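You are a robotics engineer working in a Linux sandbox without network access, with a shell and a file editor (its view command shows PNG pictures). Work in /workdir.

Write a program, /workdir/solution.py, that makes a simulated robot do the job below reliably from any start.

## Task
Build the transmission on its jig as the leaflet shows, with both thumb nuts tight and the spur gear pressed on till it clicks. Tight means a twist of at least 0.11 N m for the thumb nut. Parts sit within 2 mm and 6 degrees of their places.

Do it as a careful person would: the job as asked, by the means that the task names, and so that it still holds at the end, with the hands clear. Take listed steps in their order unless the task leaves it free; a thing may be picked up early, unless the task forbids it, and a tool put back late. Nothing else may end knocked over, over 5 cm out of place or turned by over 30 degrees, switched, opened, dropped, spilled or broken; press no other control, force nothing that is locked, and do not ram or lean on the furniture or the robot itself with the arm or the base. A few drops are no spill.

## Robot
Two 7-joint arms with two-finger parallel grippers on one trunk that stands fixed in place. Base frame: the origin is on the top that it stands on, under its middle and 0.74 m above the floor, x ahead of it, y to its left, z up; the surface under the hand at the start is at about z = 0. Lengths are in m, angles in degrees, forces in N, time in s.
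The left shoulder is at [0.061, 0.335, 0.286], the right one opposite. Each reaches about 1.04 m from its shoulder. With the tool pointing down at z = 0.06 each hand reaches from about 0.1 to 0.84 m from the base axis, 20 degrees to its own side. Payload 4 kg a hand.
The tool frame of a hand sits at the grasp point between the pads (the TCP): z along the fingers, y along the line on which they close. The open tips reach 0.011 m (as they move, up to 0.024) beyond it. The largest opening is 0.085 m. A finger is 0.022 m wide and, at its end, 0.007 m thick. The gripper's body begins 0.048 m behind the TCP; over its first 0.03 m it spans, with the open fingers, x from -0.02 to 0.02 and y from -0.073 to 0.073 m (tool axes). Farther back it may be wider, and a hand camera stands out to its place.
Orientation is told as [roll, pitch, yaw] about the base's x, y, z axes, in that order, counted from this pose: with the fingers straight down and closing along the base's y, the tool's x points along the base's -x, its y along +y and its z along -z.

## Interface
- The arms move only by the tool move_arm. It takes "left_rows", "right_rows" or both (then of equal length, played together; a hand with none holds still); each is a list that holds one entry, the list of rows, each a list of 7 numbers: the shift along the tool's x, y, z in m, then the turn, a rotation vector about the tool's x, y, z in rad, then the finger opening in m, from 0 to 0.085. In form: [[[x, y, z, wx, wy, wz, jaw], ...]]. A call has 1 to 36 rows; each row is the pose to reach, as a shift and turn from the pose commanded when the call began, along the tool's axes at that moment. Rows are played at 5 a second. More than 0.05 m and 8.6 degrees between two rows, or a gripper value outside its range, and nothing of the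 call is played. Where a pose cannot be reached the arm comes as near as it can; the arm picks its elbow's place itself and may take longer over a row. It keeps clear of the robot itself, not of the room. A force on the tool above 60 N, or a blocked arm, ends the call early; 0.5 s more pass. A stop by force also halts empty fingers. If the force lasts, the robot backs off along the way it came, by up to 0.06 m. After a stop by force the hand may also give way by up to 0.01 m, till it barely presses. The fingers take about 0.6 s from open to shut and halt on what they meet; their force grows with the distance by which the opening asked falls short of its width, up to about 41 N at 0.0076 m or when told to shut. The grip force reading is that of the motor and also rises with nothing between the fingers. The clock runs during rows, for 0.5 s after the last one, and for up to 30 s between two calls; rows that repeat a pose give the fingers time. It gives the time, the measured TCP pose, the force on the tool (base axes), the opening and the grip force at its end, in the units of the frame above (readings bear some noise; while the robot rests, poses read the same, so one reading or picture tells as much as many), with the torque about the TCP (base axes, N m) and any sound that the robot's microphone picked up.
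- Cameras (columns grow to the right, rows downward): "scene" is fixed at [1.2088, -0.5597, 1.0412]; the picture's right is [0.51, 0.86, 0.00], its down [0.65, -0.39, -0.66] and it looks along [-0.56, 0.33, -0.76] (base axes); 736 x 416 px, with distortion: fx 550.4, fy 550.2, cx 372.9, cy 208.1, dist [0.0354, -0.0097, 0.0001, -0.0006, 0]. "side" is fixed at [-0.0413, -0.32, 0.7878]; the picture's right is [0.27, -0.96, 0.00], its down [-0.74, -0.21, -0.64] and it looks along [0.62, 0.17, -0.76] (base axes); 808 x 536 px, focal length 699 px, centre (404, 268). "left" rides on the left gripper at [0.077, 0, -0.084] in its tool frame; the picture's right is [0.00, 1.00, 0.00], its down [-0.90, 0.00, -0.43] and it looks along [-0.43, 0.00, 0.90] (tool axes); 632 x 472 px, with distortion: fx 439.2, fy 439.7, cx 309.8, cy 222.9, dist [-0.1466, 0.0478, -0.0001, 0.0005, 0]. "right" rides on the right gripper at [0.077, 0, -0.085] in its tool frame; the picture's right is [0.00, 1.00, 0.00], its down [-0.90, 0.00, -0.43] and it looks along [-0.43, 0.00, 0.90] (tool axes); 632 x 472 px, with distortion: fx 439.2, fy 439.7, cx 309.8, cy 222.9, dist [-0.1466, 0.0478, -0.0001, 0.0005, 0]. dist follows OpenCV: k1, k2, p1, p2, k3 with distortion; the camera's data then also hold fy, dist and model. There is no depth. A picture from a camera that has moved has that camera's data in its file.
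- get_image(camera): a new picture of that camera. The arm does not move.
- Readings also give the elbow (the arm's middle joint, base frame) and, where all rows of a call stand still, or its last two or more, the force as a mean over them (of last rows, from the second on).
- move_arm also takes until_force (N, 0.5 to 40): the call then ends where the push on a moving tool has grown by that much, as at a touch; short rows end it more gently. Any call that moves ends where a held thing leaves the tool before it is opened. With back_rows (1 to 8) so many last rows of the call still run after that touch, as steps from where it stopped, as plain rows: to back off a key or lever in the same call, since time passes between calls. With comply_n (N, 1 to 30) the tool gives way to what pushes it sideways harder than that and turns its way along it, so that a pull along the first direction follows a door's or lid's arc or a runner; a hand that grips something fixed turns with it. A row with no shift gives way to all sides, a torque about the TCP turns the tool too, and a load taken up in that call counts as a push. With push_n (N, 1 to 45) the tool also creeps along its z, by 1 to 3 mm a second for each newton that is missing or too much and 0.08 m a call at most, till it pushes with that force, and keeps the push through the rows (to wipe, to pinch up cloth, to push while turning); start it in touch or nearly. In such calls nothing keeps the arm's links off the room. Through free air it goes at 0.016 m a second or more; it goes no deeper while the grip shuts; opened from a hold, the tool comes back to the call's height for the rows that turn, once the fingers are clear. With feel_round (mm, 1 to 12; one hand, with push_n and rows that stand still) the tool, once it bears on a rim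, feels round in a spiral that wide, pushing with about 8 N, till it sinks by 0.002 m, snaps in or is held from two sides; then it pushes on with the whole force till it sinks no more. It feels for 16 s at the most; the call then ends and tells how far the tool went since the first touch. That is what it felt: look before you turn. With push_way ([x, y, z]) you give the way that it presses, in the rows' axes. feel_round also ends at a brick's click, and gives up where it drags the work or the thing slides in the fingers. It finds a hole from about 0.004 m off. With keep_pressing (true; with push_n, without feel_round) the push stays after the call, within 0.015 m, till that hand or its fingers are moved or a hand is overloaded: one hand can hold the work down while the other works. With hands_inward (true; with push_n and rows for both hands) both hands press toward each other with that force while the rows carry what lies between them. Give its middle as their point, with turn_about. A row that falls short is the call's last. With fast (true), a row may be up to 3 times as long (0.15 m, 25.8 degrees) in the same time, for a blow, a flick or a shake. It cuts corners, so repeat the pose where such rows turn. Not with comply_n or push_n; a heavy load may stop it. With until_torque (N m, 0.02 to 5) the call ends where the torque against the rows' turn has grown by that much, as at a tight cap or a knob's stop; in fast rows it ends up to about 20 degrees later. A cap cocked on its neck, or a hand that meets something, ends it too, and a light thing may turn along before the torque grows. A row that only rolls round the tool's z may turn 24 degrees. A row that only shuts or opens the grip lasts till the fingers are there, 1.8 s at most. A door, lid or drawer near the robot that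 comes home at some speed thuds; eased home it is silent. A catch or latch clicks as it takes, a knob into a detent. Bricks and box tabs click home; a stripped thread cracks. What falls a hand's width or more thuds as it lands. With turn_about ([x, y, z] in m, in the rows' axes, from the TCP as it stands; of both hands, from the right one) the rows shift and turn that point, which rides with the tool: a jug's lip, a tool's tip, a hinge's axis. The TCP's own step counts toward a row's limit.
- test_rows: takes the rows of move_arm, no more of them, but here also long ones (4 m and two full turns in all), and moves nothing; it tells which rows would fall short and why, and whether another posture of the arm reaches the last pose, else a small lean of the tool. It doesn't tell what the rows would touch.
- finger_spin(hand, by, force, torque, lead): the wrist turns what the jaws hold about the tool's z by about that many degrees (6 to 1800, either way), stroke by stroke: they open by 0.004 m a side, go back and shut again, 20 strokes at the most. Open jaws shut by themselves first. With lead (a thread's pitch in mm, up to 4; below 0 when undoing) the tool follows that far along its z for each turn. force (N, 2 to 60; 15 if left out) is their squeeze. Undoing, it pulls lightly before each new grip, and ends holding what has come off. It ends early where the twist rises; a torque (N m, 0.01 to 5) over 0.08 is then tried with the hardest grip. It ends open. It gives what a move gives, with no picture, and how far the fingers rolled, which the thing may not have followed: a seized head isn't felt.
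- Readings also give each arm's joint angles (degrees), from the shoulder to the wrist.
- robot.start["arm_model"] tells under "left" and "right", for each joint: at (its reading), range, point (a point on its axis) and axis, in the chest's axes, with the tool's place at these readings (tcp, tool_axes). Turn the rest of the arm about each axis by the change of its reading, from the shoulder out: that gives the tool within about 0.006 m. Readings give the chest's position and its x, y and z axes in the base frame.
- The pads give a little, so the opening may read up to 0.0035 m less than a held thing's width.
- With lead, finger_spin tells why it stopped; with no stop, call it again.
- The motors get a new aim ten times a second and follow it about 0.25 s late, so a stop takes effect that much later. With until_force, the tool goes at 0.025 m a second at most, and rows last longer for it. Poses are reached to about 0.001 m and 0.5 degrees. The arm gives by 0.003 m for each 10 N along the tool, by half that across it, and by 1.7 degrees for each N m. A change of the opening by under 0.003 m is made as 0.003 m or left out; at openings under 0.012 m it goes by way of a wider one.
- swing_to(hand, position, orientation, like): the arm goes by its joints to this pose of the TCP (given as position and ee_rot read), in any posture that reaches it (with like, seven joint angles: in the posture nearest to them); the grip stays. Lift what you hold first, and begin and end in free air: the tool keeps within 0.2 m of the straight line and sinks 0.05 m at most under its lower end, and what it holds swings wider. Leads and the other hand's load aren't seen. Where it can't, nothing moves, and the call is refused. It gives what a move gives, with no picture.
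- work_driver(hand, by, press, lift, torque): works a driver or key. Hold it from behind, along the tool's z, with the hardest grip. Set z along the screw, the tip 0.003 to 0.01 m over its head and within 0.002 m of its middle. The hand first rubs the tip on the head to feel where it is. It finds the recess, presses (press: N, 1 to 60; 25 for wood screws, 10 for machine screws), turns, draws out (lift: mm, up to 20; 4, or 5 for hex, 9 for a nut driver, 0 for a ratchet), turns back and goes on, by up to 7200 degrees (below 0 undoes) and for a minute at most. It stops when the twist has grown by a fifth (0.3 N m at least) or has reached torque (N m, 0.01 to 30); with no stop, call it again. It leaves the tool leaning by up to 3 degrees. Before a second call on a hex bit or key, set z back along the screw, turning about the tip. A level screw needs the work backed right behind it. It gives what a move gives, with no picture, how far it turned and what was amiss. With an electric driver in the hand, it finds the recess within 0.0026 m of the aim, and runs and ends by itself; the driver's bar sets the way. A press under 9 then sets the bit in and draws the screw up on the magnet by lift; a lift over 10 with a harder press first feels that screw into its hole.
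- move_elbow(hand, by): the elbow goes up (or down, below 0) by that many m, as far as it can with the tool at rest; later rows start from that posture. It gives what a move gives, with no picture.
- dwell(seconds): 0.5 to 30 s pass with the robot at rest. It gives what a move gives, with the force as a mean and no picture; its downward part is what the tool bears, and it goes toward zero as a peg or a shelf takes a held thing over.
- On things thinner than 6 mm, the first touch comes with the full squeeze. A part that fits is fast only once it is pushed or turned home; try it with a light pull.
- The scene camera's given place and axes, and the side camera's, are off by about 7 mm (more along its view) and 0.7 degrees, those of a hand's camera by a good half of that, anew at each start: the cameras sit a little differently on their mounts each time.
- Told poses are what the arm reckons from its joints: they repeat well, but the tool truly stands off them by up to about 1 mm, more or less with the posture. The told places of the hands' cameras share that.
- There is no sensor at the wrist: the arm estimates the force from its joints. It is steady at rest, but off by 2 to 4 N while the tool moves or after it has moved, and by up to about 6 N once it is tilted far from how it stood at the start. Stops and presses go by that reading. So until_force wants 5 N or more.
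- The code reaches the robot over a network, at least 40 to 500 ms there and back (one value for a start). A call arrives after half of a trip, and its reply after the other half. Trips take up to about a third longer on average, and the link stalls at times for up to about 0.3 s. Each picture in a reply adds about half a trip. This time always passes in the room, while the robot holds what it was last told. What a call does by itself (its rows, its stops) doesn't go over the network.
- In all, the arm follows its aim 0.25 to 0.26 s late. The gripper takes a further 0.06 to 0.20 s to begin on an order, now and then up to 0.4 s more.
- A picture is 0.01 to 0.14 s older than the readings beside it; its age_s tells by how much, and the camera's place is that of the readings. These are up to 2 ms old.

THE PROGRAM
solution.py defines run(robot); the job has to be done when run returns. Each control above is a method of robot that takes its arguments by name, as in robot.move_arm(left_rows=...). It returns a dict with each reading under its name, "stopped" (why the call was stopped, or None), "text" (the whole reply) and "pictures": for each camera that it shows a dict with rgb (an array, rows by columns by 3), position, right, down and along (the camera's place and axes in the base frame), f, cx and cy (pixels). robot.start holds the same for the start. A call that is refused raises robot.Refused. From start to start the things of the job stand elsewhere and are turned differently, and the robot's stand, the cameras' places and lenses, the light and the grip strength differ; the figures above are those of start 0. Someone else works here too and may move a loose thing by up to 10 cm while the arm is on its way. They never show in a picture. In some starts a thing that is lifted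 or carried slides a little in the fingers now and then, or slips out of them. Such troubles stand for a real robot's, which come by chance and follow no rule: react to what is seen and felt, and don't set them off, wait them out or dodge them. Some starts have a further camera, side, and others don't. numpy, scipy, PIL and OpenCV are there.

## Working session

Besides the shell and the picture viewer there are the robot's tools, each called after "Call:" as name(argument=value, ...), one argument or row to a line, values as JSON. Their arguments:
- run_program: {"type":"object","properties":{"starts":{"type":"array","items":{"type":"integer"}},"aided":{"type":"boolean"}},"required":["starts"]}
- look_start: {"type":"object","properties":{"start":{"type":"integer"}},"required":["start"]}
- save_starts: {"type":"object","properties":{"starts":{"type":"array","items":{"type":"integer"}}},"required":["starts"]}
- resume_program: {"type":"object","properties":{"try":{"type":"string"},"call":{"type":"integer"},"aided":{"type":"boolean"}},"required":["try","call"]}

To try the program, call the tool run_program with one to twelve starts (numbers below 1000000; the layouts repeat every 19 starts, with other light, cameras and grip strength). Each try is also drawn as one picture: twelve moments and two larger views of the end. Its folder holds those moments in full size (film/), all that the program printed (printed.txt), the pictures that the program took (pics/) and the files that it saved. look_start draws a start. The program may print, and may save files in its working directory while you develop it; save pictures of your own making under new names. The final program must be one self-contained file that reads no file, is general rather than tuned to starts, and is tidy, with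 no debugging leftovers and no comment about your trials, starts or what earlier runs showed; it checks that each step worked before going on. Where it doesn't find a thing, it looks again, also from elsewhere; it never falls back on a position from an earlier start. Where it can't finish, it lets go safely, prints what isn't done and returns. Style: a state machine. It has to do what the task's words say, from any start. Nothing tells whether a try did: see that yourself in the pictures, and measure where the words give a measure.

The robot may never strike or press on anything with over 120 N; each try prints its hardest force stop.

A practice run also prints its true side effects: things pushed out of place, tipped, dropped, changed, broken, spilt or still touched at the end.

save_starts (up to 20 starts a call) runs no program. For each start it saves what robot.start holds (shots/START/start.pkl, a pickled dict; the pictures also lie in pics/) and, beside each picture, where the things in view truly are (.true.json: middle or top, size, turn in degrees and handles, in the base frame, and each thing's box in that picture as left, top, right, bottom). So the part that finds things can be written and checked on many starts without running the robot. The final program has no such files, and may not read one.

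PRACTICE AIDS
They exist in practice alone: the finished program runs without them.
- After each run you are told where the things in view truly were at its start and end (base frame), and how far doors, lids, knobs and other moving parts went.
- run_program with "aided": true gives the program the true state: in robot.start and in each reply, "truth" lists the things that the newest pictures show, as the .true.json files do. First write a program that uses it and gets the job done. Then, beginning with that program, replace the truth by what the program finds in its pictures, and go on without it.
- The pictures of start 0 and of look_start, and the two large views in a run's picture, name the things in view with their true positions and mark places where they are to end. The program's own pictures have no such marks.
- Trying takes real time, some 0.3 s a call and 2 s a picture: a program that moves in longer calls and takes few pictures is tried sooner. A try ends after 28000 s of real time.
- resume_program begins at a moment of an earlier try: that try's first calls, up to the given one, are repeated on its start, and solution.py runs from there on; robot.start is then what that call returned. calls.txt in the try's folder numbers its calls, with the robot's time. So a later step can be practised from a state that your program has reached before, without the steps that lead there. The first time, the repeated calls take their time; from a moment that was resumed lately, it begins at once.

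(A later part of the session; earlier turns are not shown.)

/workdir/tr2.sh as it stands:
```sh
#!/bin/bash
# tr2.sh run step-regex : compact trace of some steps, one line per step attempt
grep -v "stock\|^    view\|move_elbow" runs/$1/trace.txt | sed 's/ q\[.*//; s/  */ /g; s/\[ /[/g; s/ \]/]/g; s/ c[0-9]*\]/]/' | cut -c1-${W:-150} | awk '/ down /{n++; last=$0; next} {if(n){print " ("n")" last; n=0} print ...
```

```bash
cd /workdir && cat src/g_job.py
```

```text
# ---------------------------------------------------------------- the job

PARKED = (360, 290, 470, 0, 0, 25)
SWEEP = ((260, 270, 20), (350, 270, 0), (520, 270, 0), (660, 260, -5), (760, 240, -22))
SWEEP_LANES = (-80, -210, -10)
ROUND_THE_JIG = ((0, 30), (-100, 15), (-190, 30), (-280, 15))
PROBES = ((0, 0), (1.8, 0), (-1.8, 0), (0, 1.6), (0, -1.6), (3.6, 0), (-3.6, 0))
GEARS = (DIFFERENTIAL, IDLER, TOP_SHAFT)
NUT_TORQUE = 0.18
MOST_SETBACKS = 10


@dataclass
class Step:
    """One step of the leaflet.

    Heights are those of the part's underside: in its seat, where it can first touch the
    work, and below which it is caught and can be let go. The finger tips press it with
    press_force at most, at press_height and press_x, with the opening press_jaw.
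    """
    name: str
    shape: Shape
    x: float
    y: float
    seat: float
    entry: float
    caught: float
    press_force: float = 0.0
    press_height: float = 0.0
    press_jaw: float = 0.0
    press_x: float = 0.0


STEPS = [
    Step("lower bearing", BEARING, 0, 0, 29.0, 34.0, 33.2, 48, 8, 12),
    Step("differential gear", DIFFERENTIAL, 0, 0, 21.5, 37.0, 31.0, 15, 58),
    Step("idler gear", IDLER, IDLER_X, 0, 26.0, 34.0, 30.5, 12, 40),
    Step("top shaft", TOP_SHAFT, TOP_X, 0, 26.3, 34.0, 30.5, 12, 59),
    Step("cover", COVER, 0, 0, 44.0, 78.0, 62.0, 25, 14, 28, STUD_X),
    Step("first thumb nut", NUT, STUD_X, STUD_Y, 58.0, 69.0, 65.0),
    Step("second thumb nut", NUT, STUD_X, -STUD_Y, 58.0, 69.0, 65.0),
    Step("upper bearing", BEARING, 0, 0, 58.0, 79.5, 77.0, 50, 8, 17),
    Step("spur gear", SPUR, TOP_X, 0, 72.3, 85.3, 80.0, 50, 15),
]


class Job:
    """The state machine: each state does its work and returns the next one."""

    def __init__(self, robot):
        self.robot, self.arm = robot, Arm(robot, "right")
        self.camera = Camera(robot.start["pictures"]["right"], self.arm.pose)
        self.scene, self.jig, self.fitted = Scene(), None, []
        self.todo = list(STEPS)
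        self.part = self.grasp = self.in_hand = self.gripped = self.work = self.height = None
        self.barred = []
        self.setbacks = self.searches = self.spin = self.pad_middle = 0

    def run(self):
        state = self.prepare
        while state:
            try:
                state = state()
            except (Trouble, self.robot.Refused) as trouble:
                self.setbacks += 1
                print(f"{self.step.name}: {trouble}")
                state = self.recover if self.setbacks <= MOST_SETBACKS else self.finish
        print("Not done: " + ", ".join(step.name for step in self.todo) if self.todo else "The transmission is built.")

    # -- helpers

    @property
    def step(self):
        return self.todo[0] if self.todo else STEPS[-1]

    def others(self, part):
        return [thing for thing in self.scene.things + ROBOT_POSTS if thing is not part]

    def look(self):
        self.arm.rest()
        picture = self.robot.get_image(camera="right")["pictures"]["right"]
        return View(self.camera, picture, self.arm.pose, self.arm.gap)

    def body(self, jaw):
        """Points on the hand and on what it holds, in the tool frame."""
        if self.in_hand is None:
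            return hand_points(jaw)
        return np.r_[hand_points(self.grasp.width), carry(self.in_hand, self.part.shape.hull)]

    def go_home(self):
        self.arm.call("swing_to", position=list(HOME[:3] / 1000), orientation=[0, 0, 0], like=HOME_JOINTS)

    def travel(self, goal, jaw=None, then=()):
        """Goes to a pose from which the poses in then are in reach; False if there is no way."""
        body = self.body(self.arm.gap if jaw is None else max(jaw, self.arm.gap))
        for rows in islice(routes(self.arm, goal, body, self.scene.things + ROBOT_POSTS), 4):
            if self.arm.can_play(rows, then):
                if not self.arm.play(rows, jaw):
                    raise Trouble("stopped on the way: " + self.arm.why)
                return True
        return False

    def holds(self):
        return abs(self.arm.gap - self.grasp.width) < 2.0 and "left the tool" not in self.arm.why

    def check_hold(self):
        if not self.holds():
            self.in_hand = None
            raise Trouble(f"not in the fingers, which read {self.arm.gap:.1f} mm")

    def let_go(self, spare):
        self.arm.set_jaw(self.grasp.width + spare)
        self.in_hand = None

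    def seat(self, height):
        """The part's pose over its seat."""
        return self.work @ flat(self.step.x, self.step.y, height, self.spin)

    def held_height(self):
        return (self.arm.pose @ self.in_hand)[2, 3] - self.work[2, 3]

    def tool_over_seat(self, tip_height, gap):
        """The tool's pose over the seat, with its finger tips at a height."""
        return self.seat(tip_height + overhang(gap)) @ frame((self.step.press_x, 0, 0), CAMERA_AHEAD)

    def find_work(self, view, hiding):
        """Takes the jig's place from this picture, which makes up for the arm's error in this posture."""
        seen, match = align(self.jig, [view], [1.5, 1.5, 0.4, 0.1, 0.1, 0.3], hiding, reaches=(6, 4, 3, 2.5, 2))
        LOG.append(("jig", (seen.pose - self.jig.pose)[:3, 3], heading(seen.pose[:3, 0]), match))
        pose = seen.pose if match > 0.5 and np.linalg.norm(seen.centre - self.jig.centre) < 3 else self.jig.pose
        self.work = flat(*pose[:3, 3], heading(pose[:3, 0]))

    def measure_hold(self, view, spread):
        """Fits the held part to the picture; tells whether it matches."""
        shape, axes = self.part.shape, view.tool[:3, :3]
        shifts = np.array(list(product(np.arange(-4, 4.1, 0.5), (-0.5, 0, 0.5), [0])))
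        if spread[2] > spread[0]:
            shifts = shifts[:, ::-1]
        guess = likeliest(Thing(shape, view.tool @ self.in_hand), shifts @ axes.T, [view])
        seen, match = align(guess, [view], [*spread, 3 if shape is COVER else 0.01], axes=axes,
                            reaches=WIDE_REACHES if shape is COVER else (4, 3, 2.5, 2, 2))
        LOG.append(("hold", (inverse(view.tool) @ seen.pose - self.in_hand)[:3, 3], angle_between(seen.pose[:3, 2], guess.pose[:3, 2]), match))
        if match > 0.7:
            self.in_hand = inverse(view.tool) @ seen.pose
        return match > 0.7

    def still_held(self, view):
        """Whether the part's place in the fingers is still known, after taking up a slide."""
        slid = slide(Thing(self.part.shape, self.gripped.tool @ self.in_hand), self.gripped, view)
        LOG.append(("slid", slid))
        if self.part.shape in GEARS:
            return slid < 7
        return slid < 1 or self.measure_hold(view, [0.3, 0.3, 2, 0.3, 3 if self.part.shape is COVER else 1])

    def shows_in_seat(self):
        """Looks for the part on its seat's axis, from two sides if need be; gives it or None."""
        step, others = self.step, [self.jig, *self.fitted]
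        shifts = np.array(list(product((-0.6, 0, 0.6), (-0.6, 0, 0.6), np.arange(-0.5, step.entry - step.seat, 0.5))))
        for side in (0, 90):
            self.spin = 0
            part = Thing(step.shape, self.seat(step.seat))
            self.spin = side
            self.travel(self.tool_over_seat(max(part.centre[2] + 75, step.entry + step.press_height + 20), 45), 45)
            view = self.look()
            self.find_work(view, [part, *self.fitted])
            self.spin = 0
            part.pose = self.seat(step.seat)
            seen, match = align(likeliest(part, shifts, [view], others), [view], [0.4, 0.4, 1.5, 1, 1, 0.01], others)
            sure = sureness(seen, match, [view], others)
            LOG.append(("check", seen.centre - part.centre, seen.tilt, match, sure))
            if sure > 0.5:
                return seen
        return None

    def sweep(self):
        """Pictures along the table, on another lane each time."""
        lane, views = SWEEP_LANES[self.searches % len(SWEEP_LANES)], []
        self.searches += 1
        for x, z, lean in SWEEP:
            if self.travel(tool_pose([x, lane, z, 0, lean, 0]), OPEN):
                views.append(self.look())
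        if not views:
            raise Trouble("the arm cannot go over the table")
        return views

    def circle(self):
        """Pictures of the jig from all sides."""
        views = []
        for yaw, slant in ROUND_THE_JIG:
            axes = turn(UP * yaw) @ turn([0, 25.5 - slant, 0]) @ FINGERS_DOWN
            eye = self.camera.on_tool @ [0, 0, 250, 1]
            if self.travel(frame(self.jig.centre - axes @ eye[:3], axes)):
                views.append(self.look())
        return views

    def take_stock(self, views):
        """Finds the leaflet, the gear block and the parts that are still to be fitted."""
        leaflet = find_leaflet(views)
        self.scene.things = [self.jig, *self.fitted] + [leaflet] * bool(leaflet)
        for shape in sorted([BLOCK] + [step.shape for step in self.todo], key=lambda s: (s is TOP_SHAFT, -s.radius)):
            thing, sure = self.scene.find(shape, views)
            LOG.append(("stock", shape.name, thing and thing.centre, thing and thing.tilt, sure))
            if sure > 0.4:
                self.scene.things.append(thing)
        self.bare = from_above(views, "table", 0.0) > 0.5
        self.barred = []

    # -- states

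    def prepare(self):
        """Parks the left arm and brings the right one into its working posture."""
        Arm(self.robot, "left").move(tool_pose(PARKED))
        joints = self.arm.reading("joint angles")
        if abs(joints[0]) > 90 or joints[1] < 0:
            self.go_home()
        return self.survey

    def survey(self):
        """Finds the jig, the camera's true place on the hand, and the parts."""
        views = self.sweep()
        hues = np.concatenate([log_colours(view.rgb)[:270:4, ::4, :2] for view in views[:4]])
        self.camera.table_hue = np.median(hues, (0, 1))
        jig, sure = Scene().find(JIG, views)
        if sure < 0.15:
            raise Trouble("the jig is not in sight")
        leaflet = find_leaflet(views)
        self.jig, self.scene.things = jig, [jig] + [leaflet] * bool(leaflet)
        try:
            round_it = self.circle()
            self.jig = calibrate(jig, [max(views, key=lambda v: v.shows(carry(jig.pose, JIG.points)).sum())] + round_it)
        except Trouble:
            self.jig = None
            raise
        self.work = self.jig.pose
        self.take_stock(views + round_it)
        return self.choose

    def search(self):
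        """Looks the whole table over again."""
        self.take_stock(self.sweep() + self.circle())
        return self.choose

    def choose(self):
        """Chooses the part for this step and the way to grasp it."""
        options = []
        for part in self.scene.things:
            if part.shape is self.step.shape and part not in self.fitted:
                grasp = best_grasp(part, self.others(part), self.arm.aim, self.barred)
                if grasp:
                    options.append((grasp.cost + crowding(way_out(part, self.others(part))[1]), part, grasp))
        if not options:
            raise Trouble("no such part is in sight and in reach")
        _, self.part, self.grasp = min(options, key=lambda option: option[0])
        LOG.append(("grasp", stance_of(self.grasp.tool).round(), self.grasp.jaw, self.grasp.fits, self.grasp.cost))
        if self.travel(self.grasp.stand_off, self.grasp.jaw, [self.grasp.tool]):
            return self.inspect
        self.barred.append(self.grasp.tool)
        return self.choose

    def inspect(self):
        """Looks at the part and its neighbours from close by, and corrects the grasp."""
        view, part = self.look(), self.part
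        nearby = self.scene.near(part.centre, 45, but=[part])
        seen, sure = self.scene.settle(likeliest(part, square(6, 0.6), [view], nearby), [view], [part], False)
        LOG.append(("seen", seen.centre - part.centre, seen.tilt, sure))
        if sure < SURE:
            self.scene.things.remove(part)
            seen, sure = self.scene.find_at(part.shape, [view], [part.centre * [1, 1, 0]])
            LOG.append(("refound", seen and seen.centre - part.centre, sure))
            if sure < 0.45:
                raise Trouble("the part is not where it was")
            self.scene.things.append(part)
        part.pose = seen.pose
        for thing in nearby:
            if thing.shape not in (LEAFLET, JIG) and thing not in self.fitted:
                seen, sure = self.scene.settle(thing, [view], but=[thing])
                if sure > 0.7 and np.linalg.norm(seen.centre - thing.centre) < 4:
                    thing.pose = seen.pose
        grasp = best_grasp(part, self.others(part), self.arm.aim, self.barred)
        if not grasp or turned_by(grasp.tool, self.arm.aim) > 8 or np.linalg.norm((grasp.stand_off - self.arm.aim)[:3, 3]) > 10:
            self.setbacks += 0.25
            return self.choose if self.setbacks <= MOST_SETBACKS else self.finish
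        self.grasp = grasp
        return self.pick

    def pick(self):
        """Grips the part and lifts it."""
        arm, grasp, part = self.arm, self.grasp, self.part
        arm.move(grasp.tool @ frame((0, 0, 15 - STAND_OFF)), grasp.jaw, step=10)
        if not arm.move(grasp.tool, step=5, until_force=7):
            self.barred.append(grasp.tool)
            raise Trouble("the fingers met something on the way down: " + arm.why)
        arm.set_jaw(0)
        self.gripped = self.look()
        self.check_hold()
        self.scene.things.remove(part)
        self.in_hand = between_pads(inverse(arm.pose) @ part.pose, inverse(part.pose) @ grasp.tool, self.pad_middle)
        if part.shape not in GEARS and self.measure_hold(self.gripped, [1.5, 1.5, 0.2, 0.2, 0.2]) and part.shape is BEARING:
            self.pad_middle = self.in_hand[1, 3]
        aside = way_out(part, self.others(part))[0]
        rise = [2 * UP, 3 * UP + aside, 20 * UP + aside, 45 * UP + aside, 70 * UP + aside]
        arm.play(frame(rise) @ arm.aim)
        self.check_hold()
        return self.bring if grasp.fits else self.set_down

    def set_down(self):
        """Stands the part upright on a free spot, to take it again with a better grasp."""
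        shape, things = self.part.shape, self.scene.things + ROBOT_POSTS
        spots = GRID[::6, ::6][minimum_filter(self.bare, int(2 * shape.radius / CELL) + 6)[::6, ::6]]
        spots = spots[(spots[:, 0] > 360) & (spots[:, 0] < 700) & (np.abs(spots[:, 1] + 150) < 150)]
        here = (self.arm.aim @ self.in_hand)
        room = np.min([thing.distance(spots[:, None] + np.outer([4, 20, 40], UP)).min(1) for thing in things], 0)
        costs = np.linalg.norm(spots - here[:3, 3], axis=1) / 30 + np.maximum(0, 50 + shape.radius - room)
        for spot, yaw in product(spots[np.argsort(costs)[:12]], sorted(range(-180, 180, 20), key=abs)):
            stood = resting(shape, turn(UP * (yaw + heading(here[:3, 0]))), spot)
            tool = stood.pose @ inverse(self.in_hand)
            over = frame(45 * UP) @ tool
            if (in_reach(np.array([tool, over]), 1).all()
                    and carry(tool, hand_points(self.grasp.width))[:, 2].min() > 1.2
                    and clearance(swept(carry(tool, self.body(0)), 45 * UP), things) > 12
                    and getattr(best_grasp(stood, things, tool, []), "cost", 99) < 15
                    and self.travel(over, then=[tool])):
                break
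        else:
            raise Trouble("no free spot to set the part down")
        self.check_hold()
        self.arm.move(frame(5 * UP) @ tool, step=5, until_force=6)
        list(self.arm.bear_down(tool[:3, 3], 2.5, 1.5))
        self.arm.relax()
        self.check_hold()
        LOG.append(("stood", (self.arm.pose @ self.in_hand)[:3, 3] - stood.pose[:3, 3]))
        self.let_go(12)
        self.scene.things.append(stood)
        self.barred = []
        self.arm.move(self.arm.aim @ frame((0, 0, -STAND_OFF)), step=15)
        return self.choose

    def bring(self):
        """Carries the part over its seat."""
        step, things = self.step, self.scene.things + ROBOT_POSTS
        if step.shape is not COVER:
            self.in_hand = self.in_hand @ flat(yaw=heading(inverse(self.in_hand)[:3, 0]))
        fingers = np.r_[hand_points(self.grasp.width), hand_points(self.grasp.width + 6)]
        for self.spin in (0,) if step.shape is COVER else (0, 30, -30, 60, -60, 90, -90, 180):
            tool = self.seat(step.seat + 4) @ inverse(self.in_hand)
            over = self.seat(step.entry + 45) @ inverse(self.in_hand)
            if clearance(swept(carry(tool, fingers), 40 * UP), things) > 0 and self.travel(over, then=[tool]):
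                self.check_hold()
                self.arm.move(self.seat(step.entry + 14) @ inverse(self.in_hand), step=5, until_force=8)
                return self.offer
        raise Trouble("no way to the seat")

    def offer(self):
        """Measures the part against the jig and lowers it into its seat, feeling round if it lands beside."""
        arm, step = self.arm, self.step
        view = self.look()
        self.check_hold()
        if not self.still_held(view):
            raise Trouble("the part has slid in the fingers")
        self.find_work(view, [Thing(step.shape, view.tool @ self.in_hand), *self.fitted])
        for probe in PROBES:
            tool = self.seat(0) @ flat(*probe) @ inverse(self.in_hand)
            if self.held_height() < step.entry + 4:
                arm.shift((step.entry + 6 - self.held_height()) * UP, step=5)
            for over in (7, 3.5):
                arm.move(frame((step.entry + over) * UP) @ tool, step=3, until_force=8)
            for above, sank in arm.bear_down(tool[:3, 3] + step.seat * UP, 9 if step.shape in (COVER, NUT) else 6):
                if above < 1.2 and sank < 1:
                    break
            self.height = self.held_height()
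            arm.relax()
            self.check_hold()
            LOG.append(("height", self.height))
            if self.height < step.caught:
                break
        else:
            raise Trouble("the part does not go into its seat")
        self.let_go(6 if step.shape is BEARING else 10)
        if step.shape is NUT:
            return self.screw
        arm.shift(35 * UP, step=12)
        return self.press if step.shape in (BEARING, SPUR) or abs(self.height - step.seat) > 1.2 else self.check

    def press(self):
        """Presses the part home with the finger tips."""
        arm, step = self.arm, self.step
        target = self.tool_over_seat(step.seat + step.press_height, step.press_jaw)
        arm.set_jaw(step.press_jaw)
        for over in (14, 7, 4):
            arm.move(frame((self.height - step.seat + over) * UP) @ target, step=8, until_force=8)
        for above, sank in arm.bear_down(target[:3, 3], step.press_force):
            if "snap" in arm.heard if step.shape is SPUR else above < 0.9 and sank < 0.4:
                break
        home = "snap" in arm.heard if step.shape is SPUR else abs(arm.pose[2, 3] - target[2, 3]) < 1.6
        LOG.append(("pressed", (arm.pose - target)[2, 3], arm.force, arm.heard))
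        arm.relax()
        arm.shift(35 * UP, step=12)
        if not home:
            raise Trouble("the part does not go home")
        return self.check

    def screw(self):
        """Runs the nut down and tightens it."""
        arm = self.arm
        for _ in range(6):
            arm.move(self.tool_over_seat(self.height + 4.5, 18.6))
            arm.call("finger_spin", by=1200, force=15, torque=NUT_TORQUE, lead=0.8)
            self.height = arm.pose[2, 3] - self.tool_over_seat(4.5, 18.6)[2, 3]
            LOG.append(("spun", self.height, arm.reply["text"].split("\n")[-1:]))
            if "rose to the torque" in arm.reply["text"]:
                arm.shift(45 * UP, step=15)
                arm.call("move_elbow", by=0.3)
                return self.check
            self.spin = heading((inverse(self.work) @ arm.pose)[:3, 0])
        raise Trouble("the nut does not come tight")

    def check(self):
        """Sees that the part sits in its place."""
        step = self.step
        if not self.shows_in_seat():
            raise Trouble("the part does not show in its place")
        self.fitted.append(Thing(step.shape, self.seat(step.seat)))
        self.scene.things.append(self.fitted[-1])
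        self.todo.pop(0)
        self.barred, self.arm.heard, self.setbacks = [], "", 0
        return self.choose if self.todo else self.finish

    def recover(self):
        """Gets the hand clear; then sets down what it holds, or finds out where the part is."""
        arm = self.arm
        if self.in_hand is not None and not self.holds():
            self.in_hand = None
        if self.in_hand is None:
            arm.set_jaw(arm.gap + 5)
        arm.shift(max(0, 150 - arm.aim[2, 3]) * UP, step=15)
        arm.call("move_elbow", by=0.3)
        if self.in_hand is not None:
            return self.set_down
        if not self.jig:
            return self.survey
        seen = self.shows_in_seat()
        if not seen:
            return self.search
        self.height = seen.pose[2, 3] - self.work[2, 3]
        return self.screw if self.step.shape is NUT else self.press

    def finish(self):
        """Leaves the hand clear of everything."""
        self.arm.shift(max(0, 200 - self.arm.aim[2, 3]) * UP)


def run(robot):
    Job(robot).run()
```

```bash
cd /workdir && ls runs | tail -30; for s in 9 5; do echo == $s; cat runs/020_start$s/printed.txt | cut -c1-200; W=170 N=60 ./tr2.sh 020_start$s 'top shaft' | cut -c1-520; done
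```

```text
012_start17
012_start18
013_start0
014_start0
014_start7
014_start9
015_start7
016_start9
017_start0
017_start11
017_start14
017_start15
017_start3
017_start7
017_start8
017_start9
018_start9
019_start9
020_start0
020_start1
020_start10
020_start11
020_start12
020_start15
020_start2
020_start3
020_start4
020_start5
020_start6
020_start9
== 9
lower bearing: not in the fingers, which read 0.0 mm
lower bearing: stopped on the way: stopped in row 5 (right hand): the held thing left the tool; the commanded pose is now the measured one
top shaft: no such part is in sight and in reach
top shaft: the part is not where it was
top shaft: no such part is in sight and in reach
top shaft: no such part is in sight and in reach
top shaft: no such part is in sight and in reach
top shaft: no such part is in sight and in reach
top shaft: the part is not where it was
top shaft: no such part is in sight and in reach
top shaft: no such part is in sight and in reach
top shaft: no such part is in sight and in reach
top shaft: no such part is in sight and in reach
Not done: top shaft, cover, first thumb nut, second thumb nut, upper bearing, spur gear
[268 t389] top shaft: choose | TROUBLE Trouble no such part is in sight and in reach
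[268 t389] top shaft: recover | jig [0.14 0.18 -0.14] -0.05 0.96 | check [0.54 -0.77 -0.86] 0.96 0.37 0.00 | jig [0.55 -0.22 -0.1] -0.05 0.91 | check [0.18 0.53 0.78] 0.19 0.37 0.00
[279 t402] top shaft: search
[315 t446] top shaft: choose | grasp [532. -85. 89. 0. 0. 120.] 17.90 True 16.18
[317 t471] top shaft: inspect | seen [-6.61 -3.57 0.] 0.06 0.37 | refound [-6.62 -3.6 -0.02] 0.37 | TROUBLE Trouble the part is not where it was
[319 t472] top shaft: recover | jig [-0.13 -0.14 -0.12] -0.06 0.95 | check [0.67 -0.95 0.42] 0.95 0.40 0.00 | jig [0.4 -0.3 -0.13] -0.06 0.92 | check [0.69 0.68 2.52] 0.70 0.34 0.00
[330 t487] top shaft: search
[366 t528] top shaft: choose | TROUBLE Trouble no such part is in sight and in reach
[366 t528] top shaft: recover | jig [-0.13 0.17 -0.09] -0.08 0.96 | check [-0.12 0.62 5.59] 0.59 0.40 0.00 | jig [0.35 -0.54 -0.05] -0.08 0.93 | check [0.76 0.39 1.01] 0.38 0.39 0.00
[377 t565] top shaft: search
[413 t608] top shaft: choose | TROUBLE Trouble no such part is in sight and in reach
[413 t608] top shaft: recover | jig [0.22 0.08 -0.1] -0.06 0.96 | check [-0.63 -0.71 3.86] 0.94 0.42 0.00 | jig [0.62 -0.14 -0.03] -0.03 0.91 | check [0.72 -0.59 1.77] 0.82 0.32 0.00
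[424 t642] top shaft: search
[460 t685] top shaft: choose | TROUBLE Trouble no such part is in sight and in reach
[460 t685] top shaft: recover | jig [-0.06 0.4 -0.09] -0.10 0.97 | check [-0.68 0.56 2.13] 0.67 0.32 0.00 | jig [0.5 -0.31 -0.06] -0.07 0.92 | check [0.62 0.47 0.85] 0.78 0.31 0.00
[471 t723] top shaft: search
[507 t765] top shaft: choose | TROUBLE Trouble no such part is in sight and in reach
[507 t765] top shaft: recover | jig [0.13 0.14 -0.08] -0.06 0.97 | check [0.55 0.63 5.54] 0.37 0.36 0.00 | jig [0.55 -0.18 -0.12] -0.03 0.91 | check [0.77 0.67 2.3] 0.44 0.33 0.00
[518 t803] top shaft: search
[554 t845] top shaft: choose | grasp [536. -73. 93. 0. -0. 0.] 25.90 True 17.79
[557 t875] top shaft: inspect | seen [-4.83 5.7 -0.01] 0.12 0.00 | refound [-11.52 -11.15 -0.12] 0.11 | TROUBLE Trouble the part is not where it was
[559 t876] top shaft: recover | jig [-0.13 0.16 -0.09] -0.07 0.96 | check [0.54 -0.83 0.87] 0.43 0.45 0.00 | jig [0.44 -0.29 -0.12] -0.05 0.91 | check [0.79 0.39 1.13] 0.14 0.45 0.00
[571 t896] top shaft: search
[607 t939] top shaft: choose | TROUBLE Trouble no such part is in sight and in reach
[607 t939] top shaft: recover | jig [-0.01 0.32 -0.05] -0.04 0.97 | check [-0.72 0.54 5.7] 0.85 0.37 0.00 | jig [0.62 -0.16 -0.05] -0.07 0.92 | check [0.69 0.46 1.67] 0.06 0.44 0.00
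[618 t976] top shaft: search
[654 t1020] top shaft: choose | TROUBLE Trouble no such part is in sight and in reach
[654 t1020] top shaft: recover | jig [-0.06 0.19 -0.1] -0.09 0.96 | check [0.59 -0.88 6.22] 0.33 0.44 0.00 | jig [0.59 -0.01 -0.11] -0.05 0.91 | check [0.76 0.39 1.15] 0.21 0.31 0.00
[665 t1056] top shaft: search
[701 t1097] top shaft: choose | TROUBLE Trouble no such part is in sight and in reach
[701 t1097] top shaft: recover | jig [-0.22 0.14 -0.08] -0.05 0.97 | check [0.45 -0.41 -0.34] 0.67 0.42 0.00 | jig [0.44 -0.44 -0.17] -0.05 0.93 | check [0.83 0.39 0.97] 0.27 0.41 0.00
[712 t1129] top shaft: search
[748 t1170] top shaft: choose | TROUBLE Trouble no such part is in sight and in reach
[748 t1170] top shaft: finish
== 5
top shaft: stopped on the way: stopped in row 8 (right hand): the held thing left the tool; the commanded pose is now the measured one
top shaft: no such part is in sight and in reach
top shaft: no such part is in sight and in reach
top shaft: no such part is in sight and in reach
top shaft: no such part is in sight and in reach
top shaft: the part is not where it was
top shaft: no such part is in sight and in reach
top shaft: no such part is in sight and in reach
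top shaft: no such part is in sight and in reach
top shaft: no such part is in sight and in reach
top shaft: no such part is in sight and in reach
Not done: top shaft, cover, first thumb nut, second thumb nut, upper bearing, spur gear
[140 t211] top shaft: choose | grasp [708. 29. 55. -0. -10. -180.] 25.90 False 48.88
[142 t214] top shaft: inspect | seen [0.24 0.31 -0.] 0.04 0.69
[144 t215] top shaft: pick
[150 t225] top shaft: set_down | ! 152 move_arm stopped in row 8 (right hand): the held thing left the tool; the commanded pose is now the measured one | TROUBLE Trouble stopped on the way: stopped in row 8 (right hand): the held thing left the tool; the commanded pose is now the measured one
[152 t228] top shaft: recover | jig [-0.29 -0.09 -0.09] 0.03 0.96 | check [0.67 -0.95 -0.57] 1.19 0.35 0.00 | jig [0.37 -0.73 -0.15] 0.14 0.83 | check [0.73 0.69 3.63] 0.41 0.32 0.00
[163 t243] top shaft: search
[199 t287] top shaft: choose | TROUBLE Trouble no such part is in sight and in reach
[199 t287] top shaft: recover | jig [-0.07 0.05 -0.05] 0.06 0.94 | check [0.54 -0.46 0.12] 0.66 0.31 0.00 | jig [0.67 -0.68 -0.12] 0.12 0.88 | check [0.91 0.72 4.07] 0.25 0.37 0.00
[210 t325] top shaft: search
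[246 t369] top shaft: choose | TROUBLE Trouble no such part is in sight and in reach
[246 t369] top shaft: recover | jig [-0.38 -0.02 -0.05] 0.05 0.96 | check [0.57 -0.39 -0.37] 0.63 0.35 0.00 | jig [0.82 -0.74 -0.05] 0.10 0.88 | check [0.85 0.78 4.01] 0.28 0.37 0.00
[257 t406] top shaft: search
[293 t451] top shaft: choose | TROUBLE Trouble no such part is in sight and in reach
[293 t451] top shaft: recover | jig [0.07 -0.14 -0.08] 0.09 0.96 | check [0.07 -0.83 -1.01] 0.65 0.35 0.00 | jig [0.78 -0.81 -0.15] 0.10 0.88 | check [0.75 0.74 4.13] 0.43 0.35 0.00
[304 t474] top shaft: search
[340 t519] top shaft: choose | TROUBLE Trouble no such part is in sight and in reach
[340 t519] top shaft: recover | jig [-0.31 -0.01 -0.06] 0.08 0.97 | check [0.59 -0.82 -0.54] 0.25 0.30 0.00 | jig [0.57 -0.82 -0.09] 0.10 0.87 | check [0.77 0.63 3.11] 0.08 0.29 0.00
[351 t557] top shaft: search
[387 t602] top shaft: choose | grasp [536. -72. 93. -0. -0. 0.] 25.90 True 16.92
[390 t638] top shaft: inspect | seen [-5.76 1.67 0.] 0.11 0.00 | refound [-0.97 -12.22 -0.01] 0.01 | TROUBLE Trouble the part is not where it was
[392 t639] top shaft: recover | jig [-0.21 0.07 -0.11] 0.11 0.97 | check [0.7 -1. -0.82] 0.93 0.37 0.00 | jig [0.36 -0.96 -0.18] 0.11 0.85 | check [0.36 0.36 1.74] 0.47 0.28 0.00
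[404 t660] top shaft: search
[440 t705] top shaft: choose | TROUBLE Trouble no such part is in sight and in reach
[440 t705] top shaft: recover | jig [-0.07 0.04 -0.07] 0.07 0.97 | check [0.48 -0.38 -0.07] 0.75 0.35 0.00 | jig [0.66 -0.92 -0.09] 0.08 0.88 | check [0.72 0.18 3.27] 0.44 0.37 0.00
[451 t744] top shaft: search
[487 t789] top shaft: choose | TROUBLE Trouble no such part is in sight and in reach
[487 t789] top shaft: recover | jig [-0.37 0.02 -0.05] 0.13 0.96 | check [0.53 -0.95 4.03] 0.90 0.37 0.00 | jig [0.62 -0.66 -0.14] 0.08 0.90 | check [0.86 0.79 4.21] 0.59 0.37 0.00
[498 t826] top shaft: search
[534 t870] top shaft: choose | TROUBLE Trouble no such part is in sight and in reach
[534 t870] top shaft: recover | jig [-0.03 0.02 -0.09] 0.03 0.96 | check [0.56 -0.75 -0.46] 0.57 0.34 0.00 | jig [0.48 -0.84 -0.05] 0.09 0.87 | check [0.89 0.71 3.54] 0.07 0.33 0.00
[545 t907] top shaft: search
[581 t951] top shaft: choose | TROUBLE Trouble no such part is in sight and in reach
[581 t951] top shaft: recover | jig [-0.11 0.34 -0.09] 0.05 0.96 | check [-0.7 0.59 0.75] 0.42 0.30 0.00 | jig [0.5 -0.91 -0.04] 0.11 0.87 | check [0.92 0.69 3.54] 0.42 0.36 0.00
[592 t975] top shaft: search
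[628 t1019] top shaft: choose | TROUBLE Trouble no such part is in sight and in reach
[628 t1019] top shaft: finish
```

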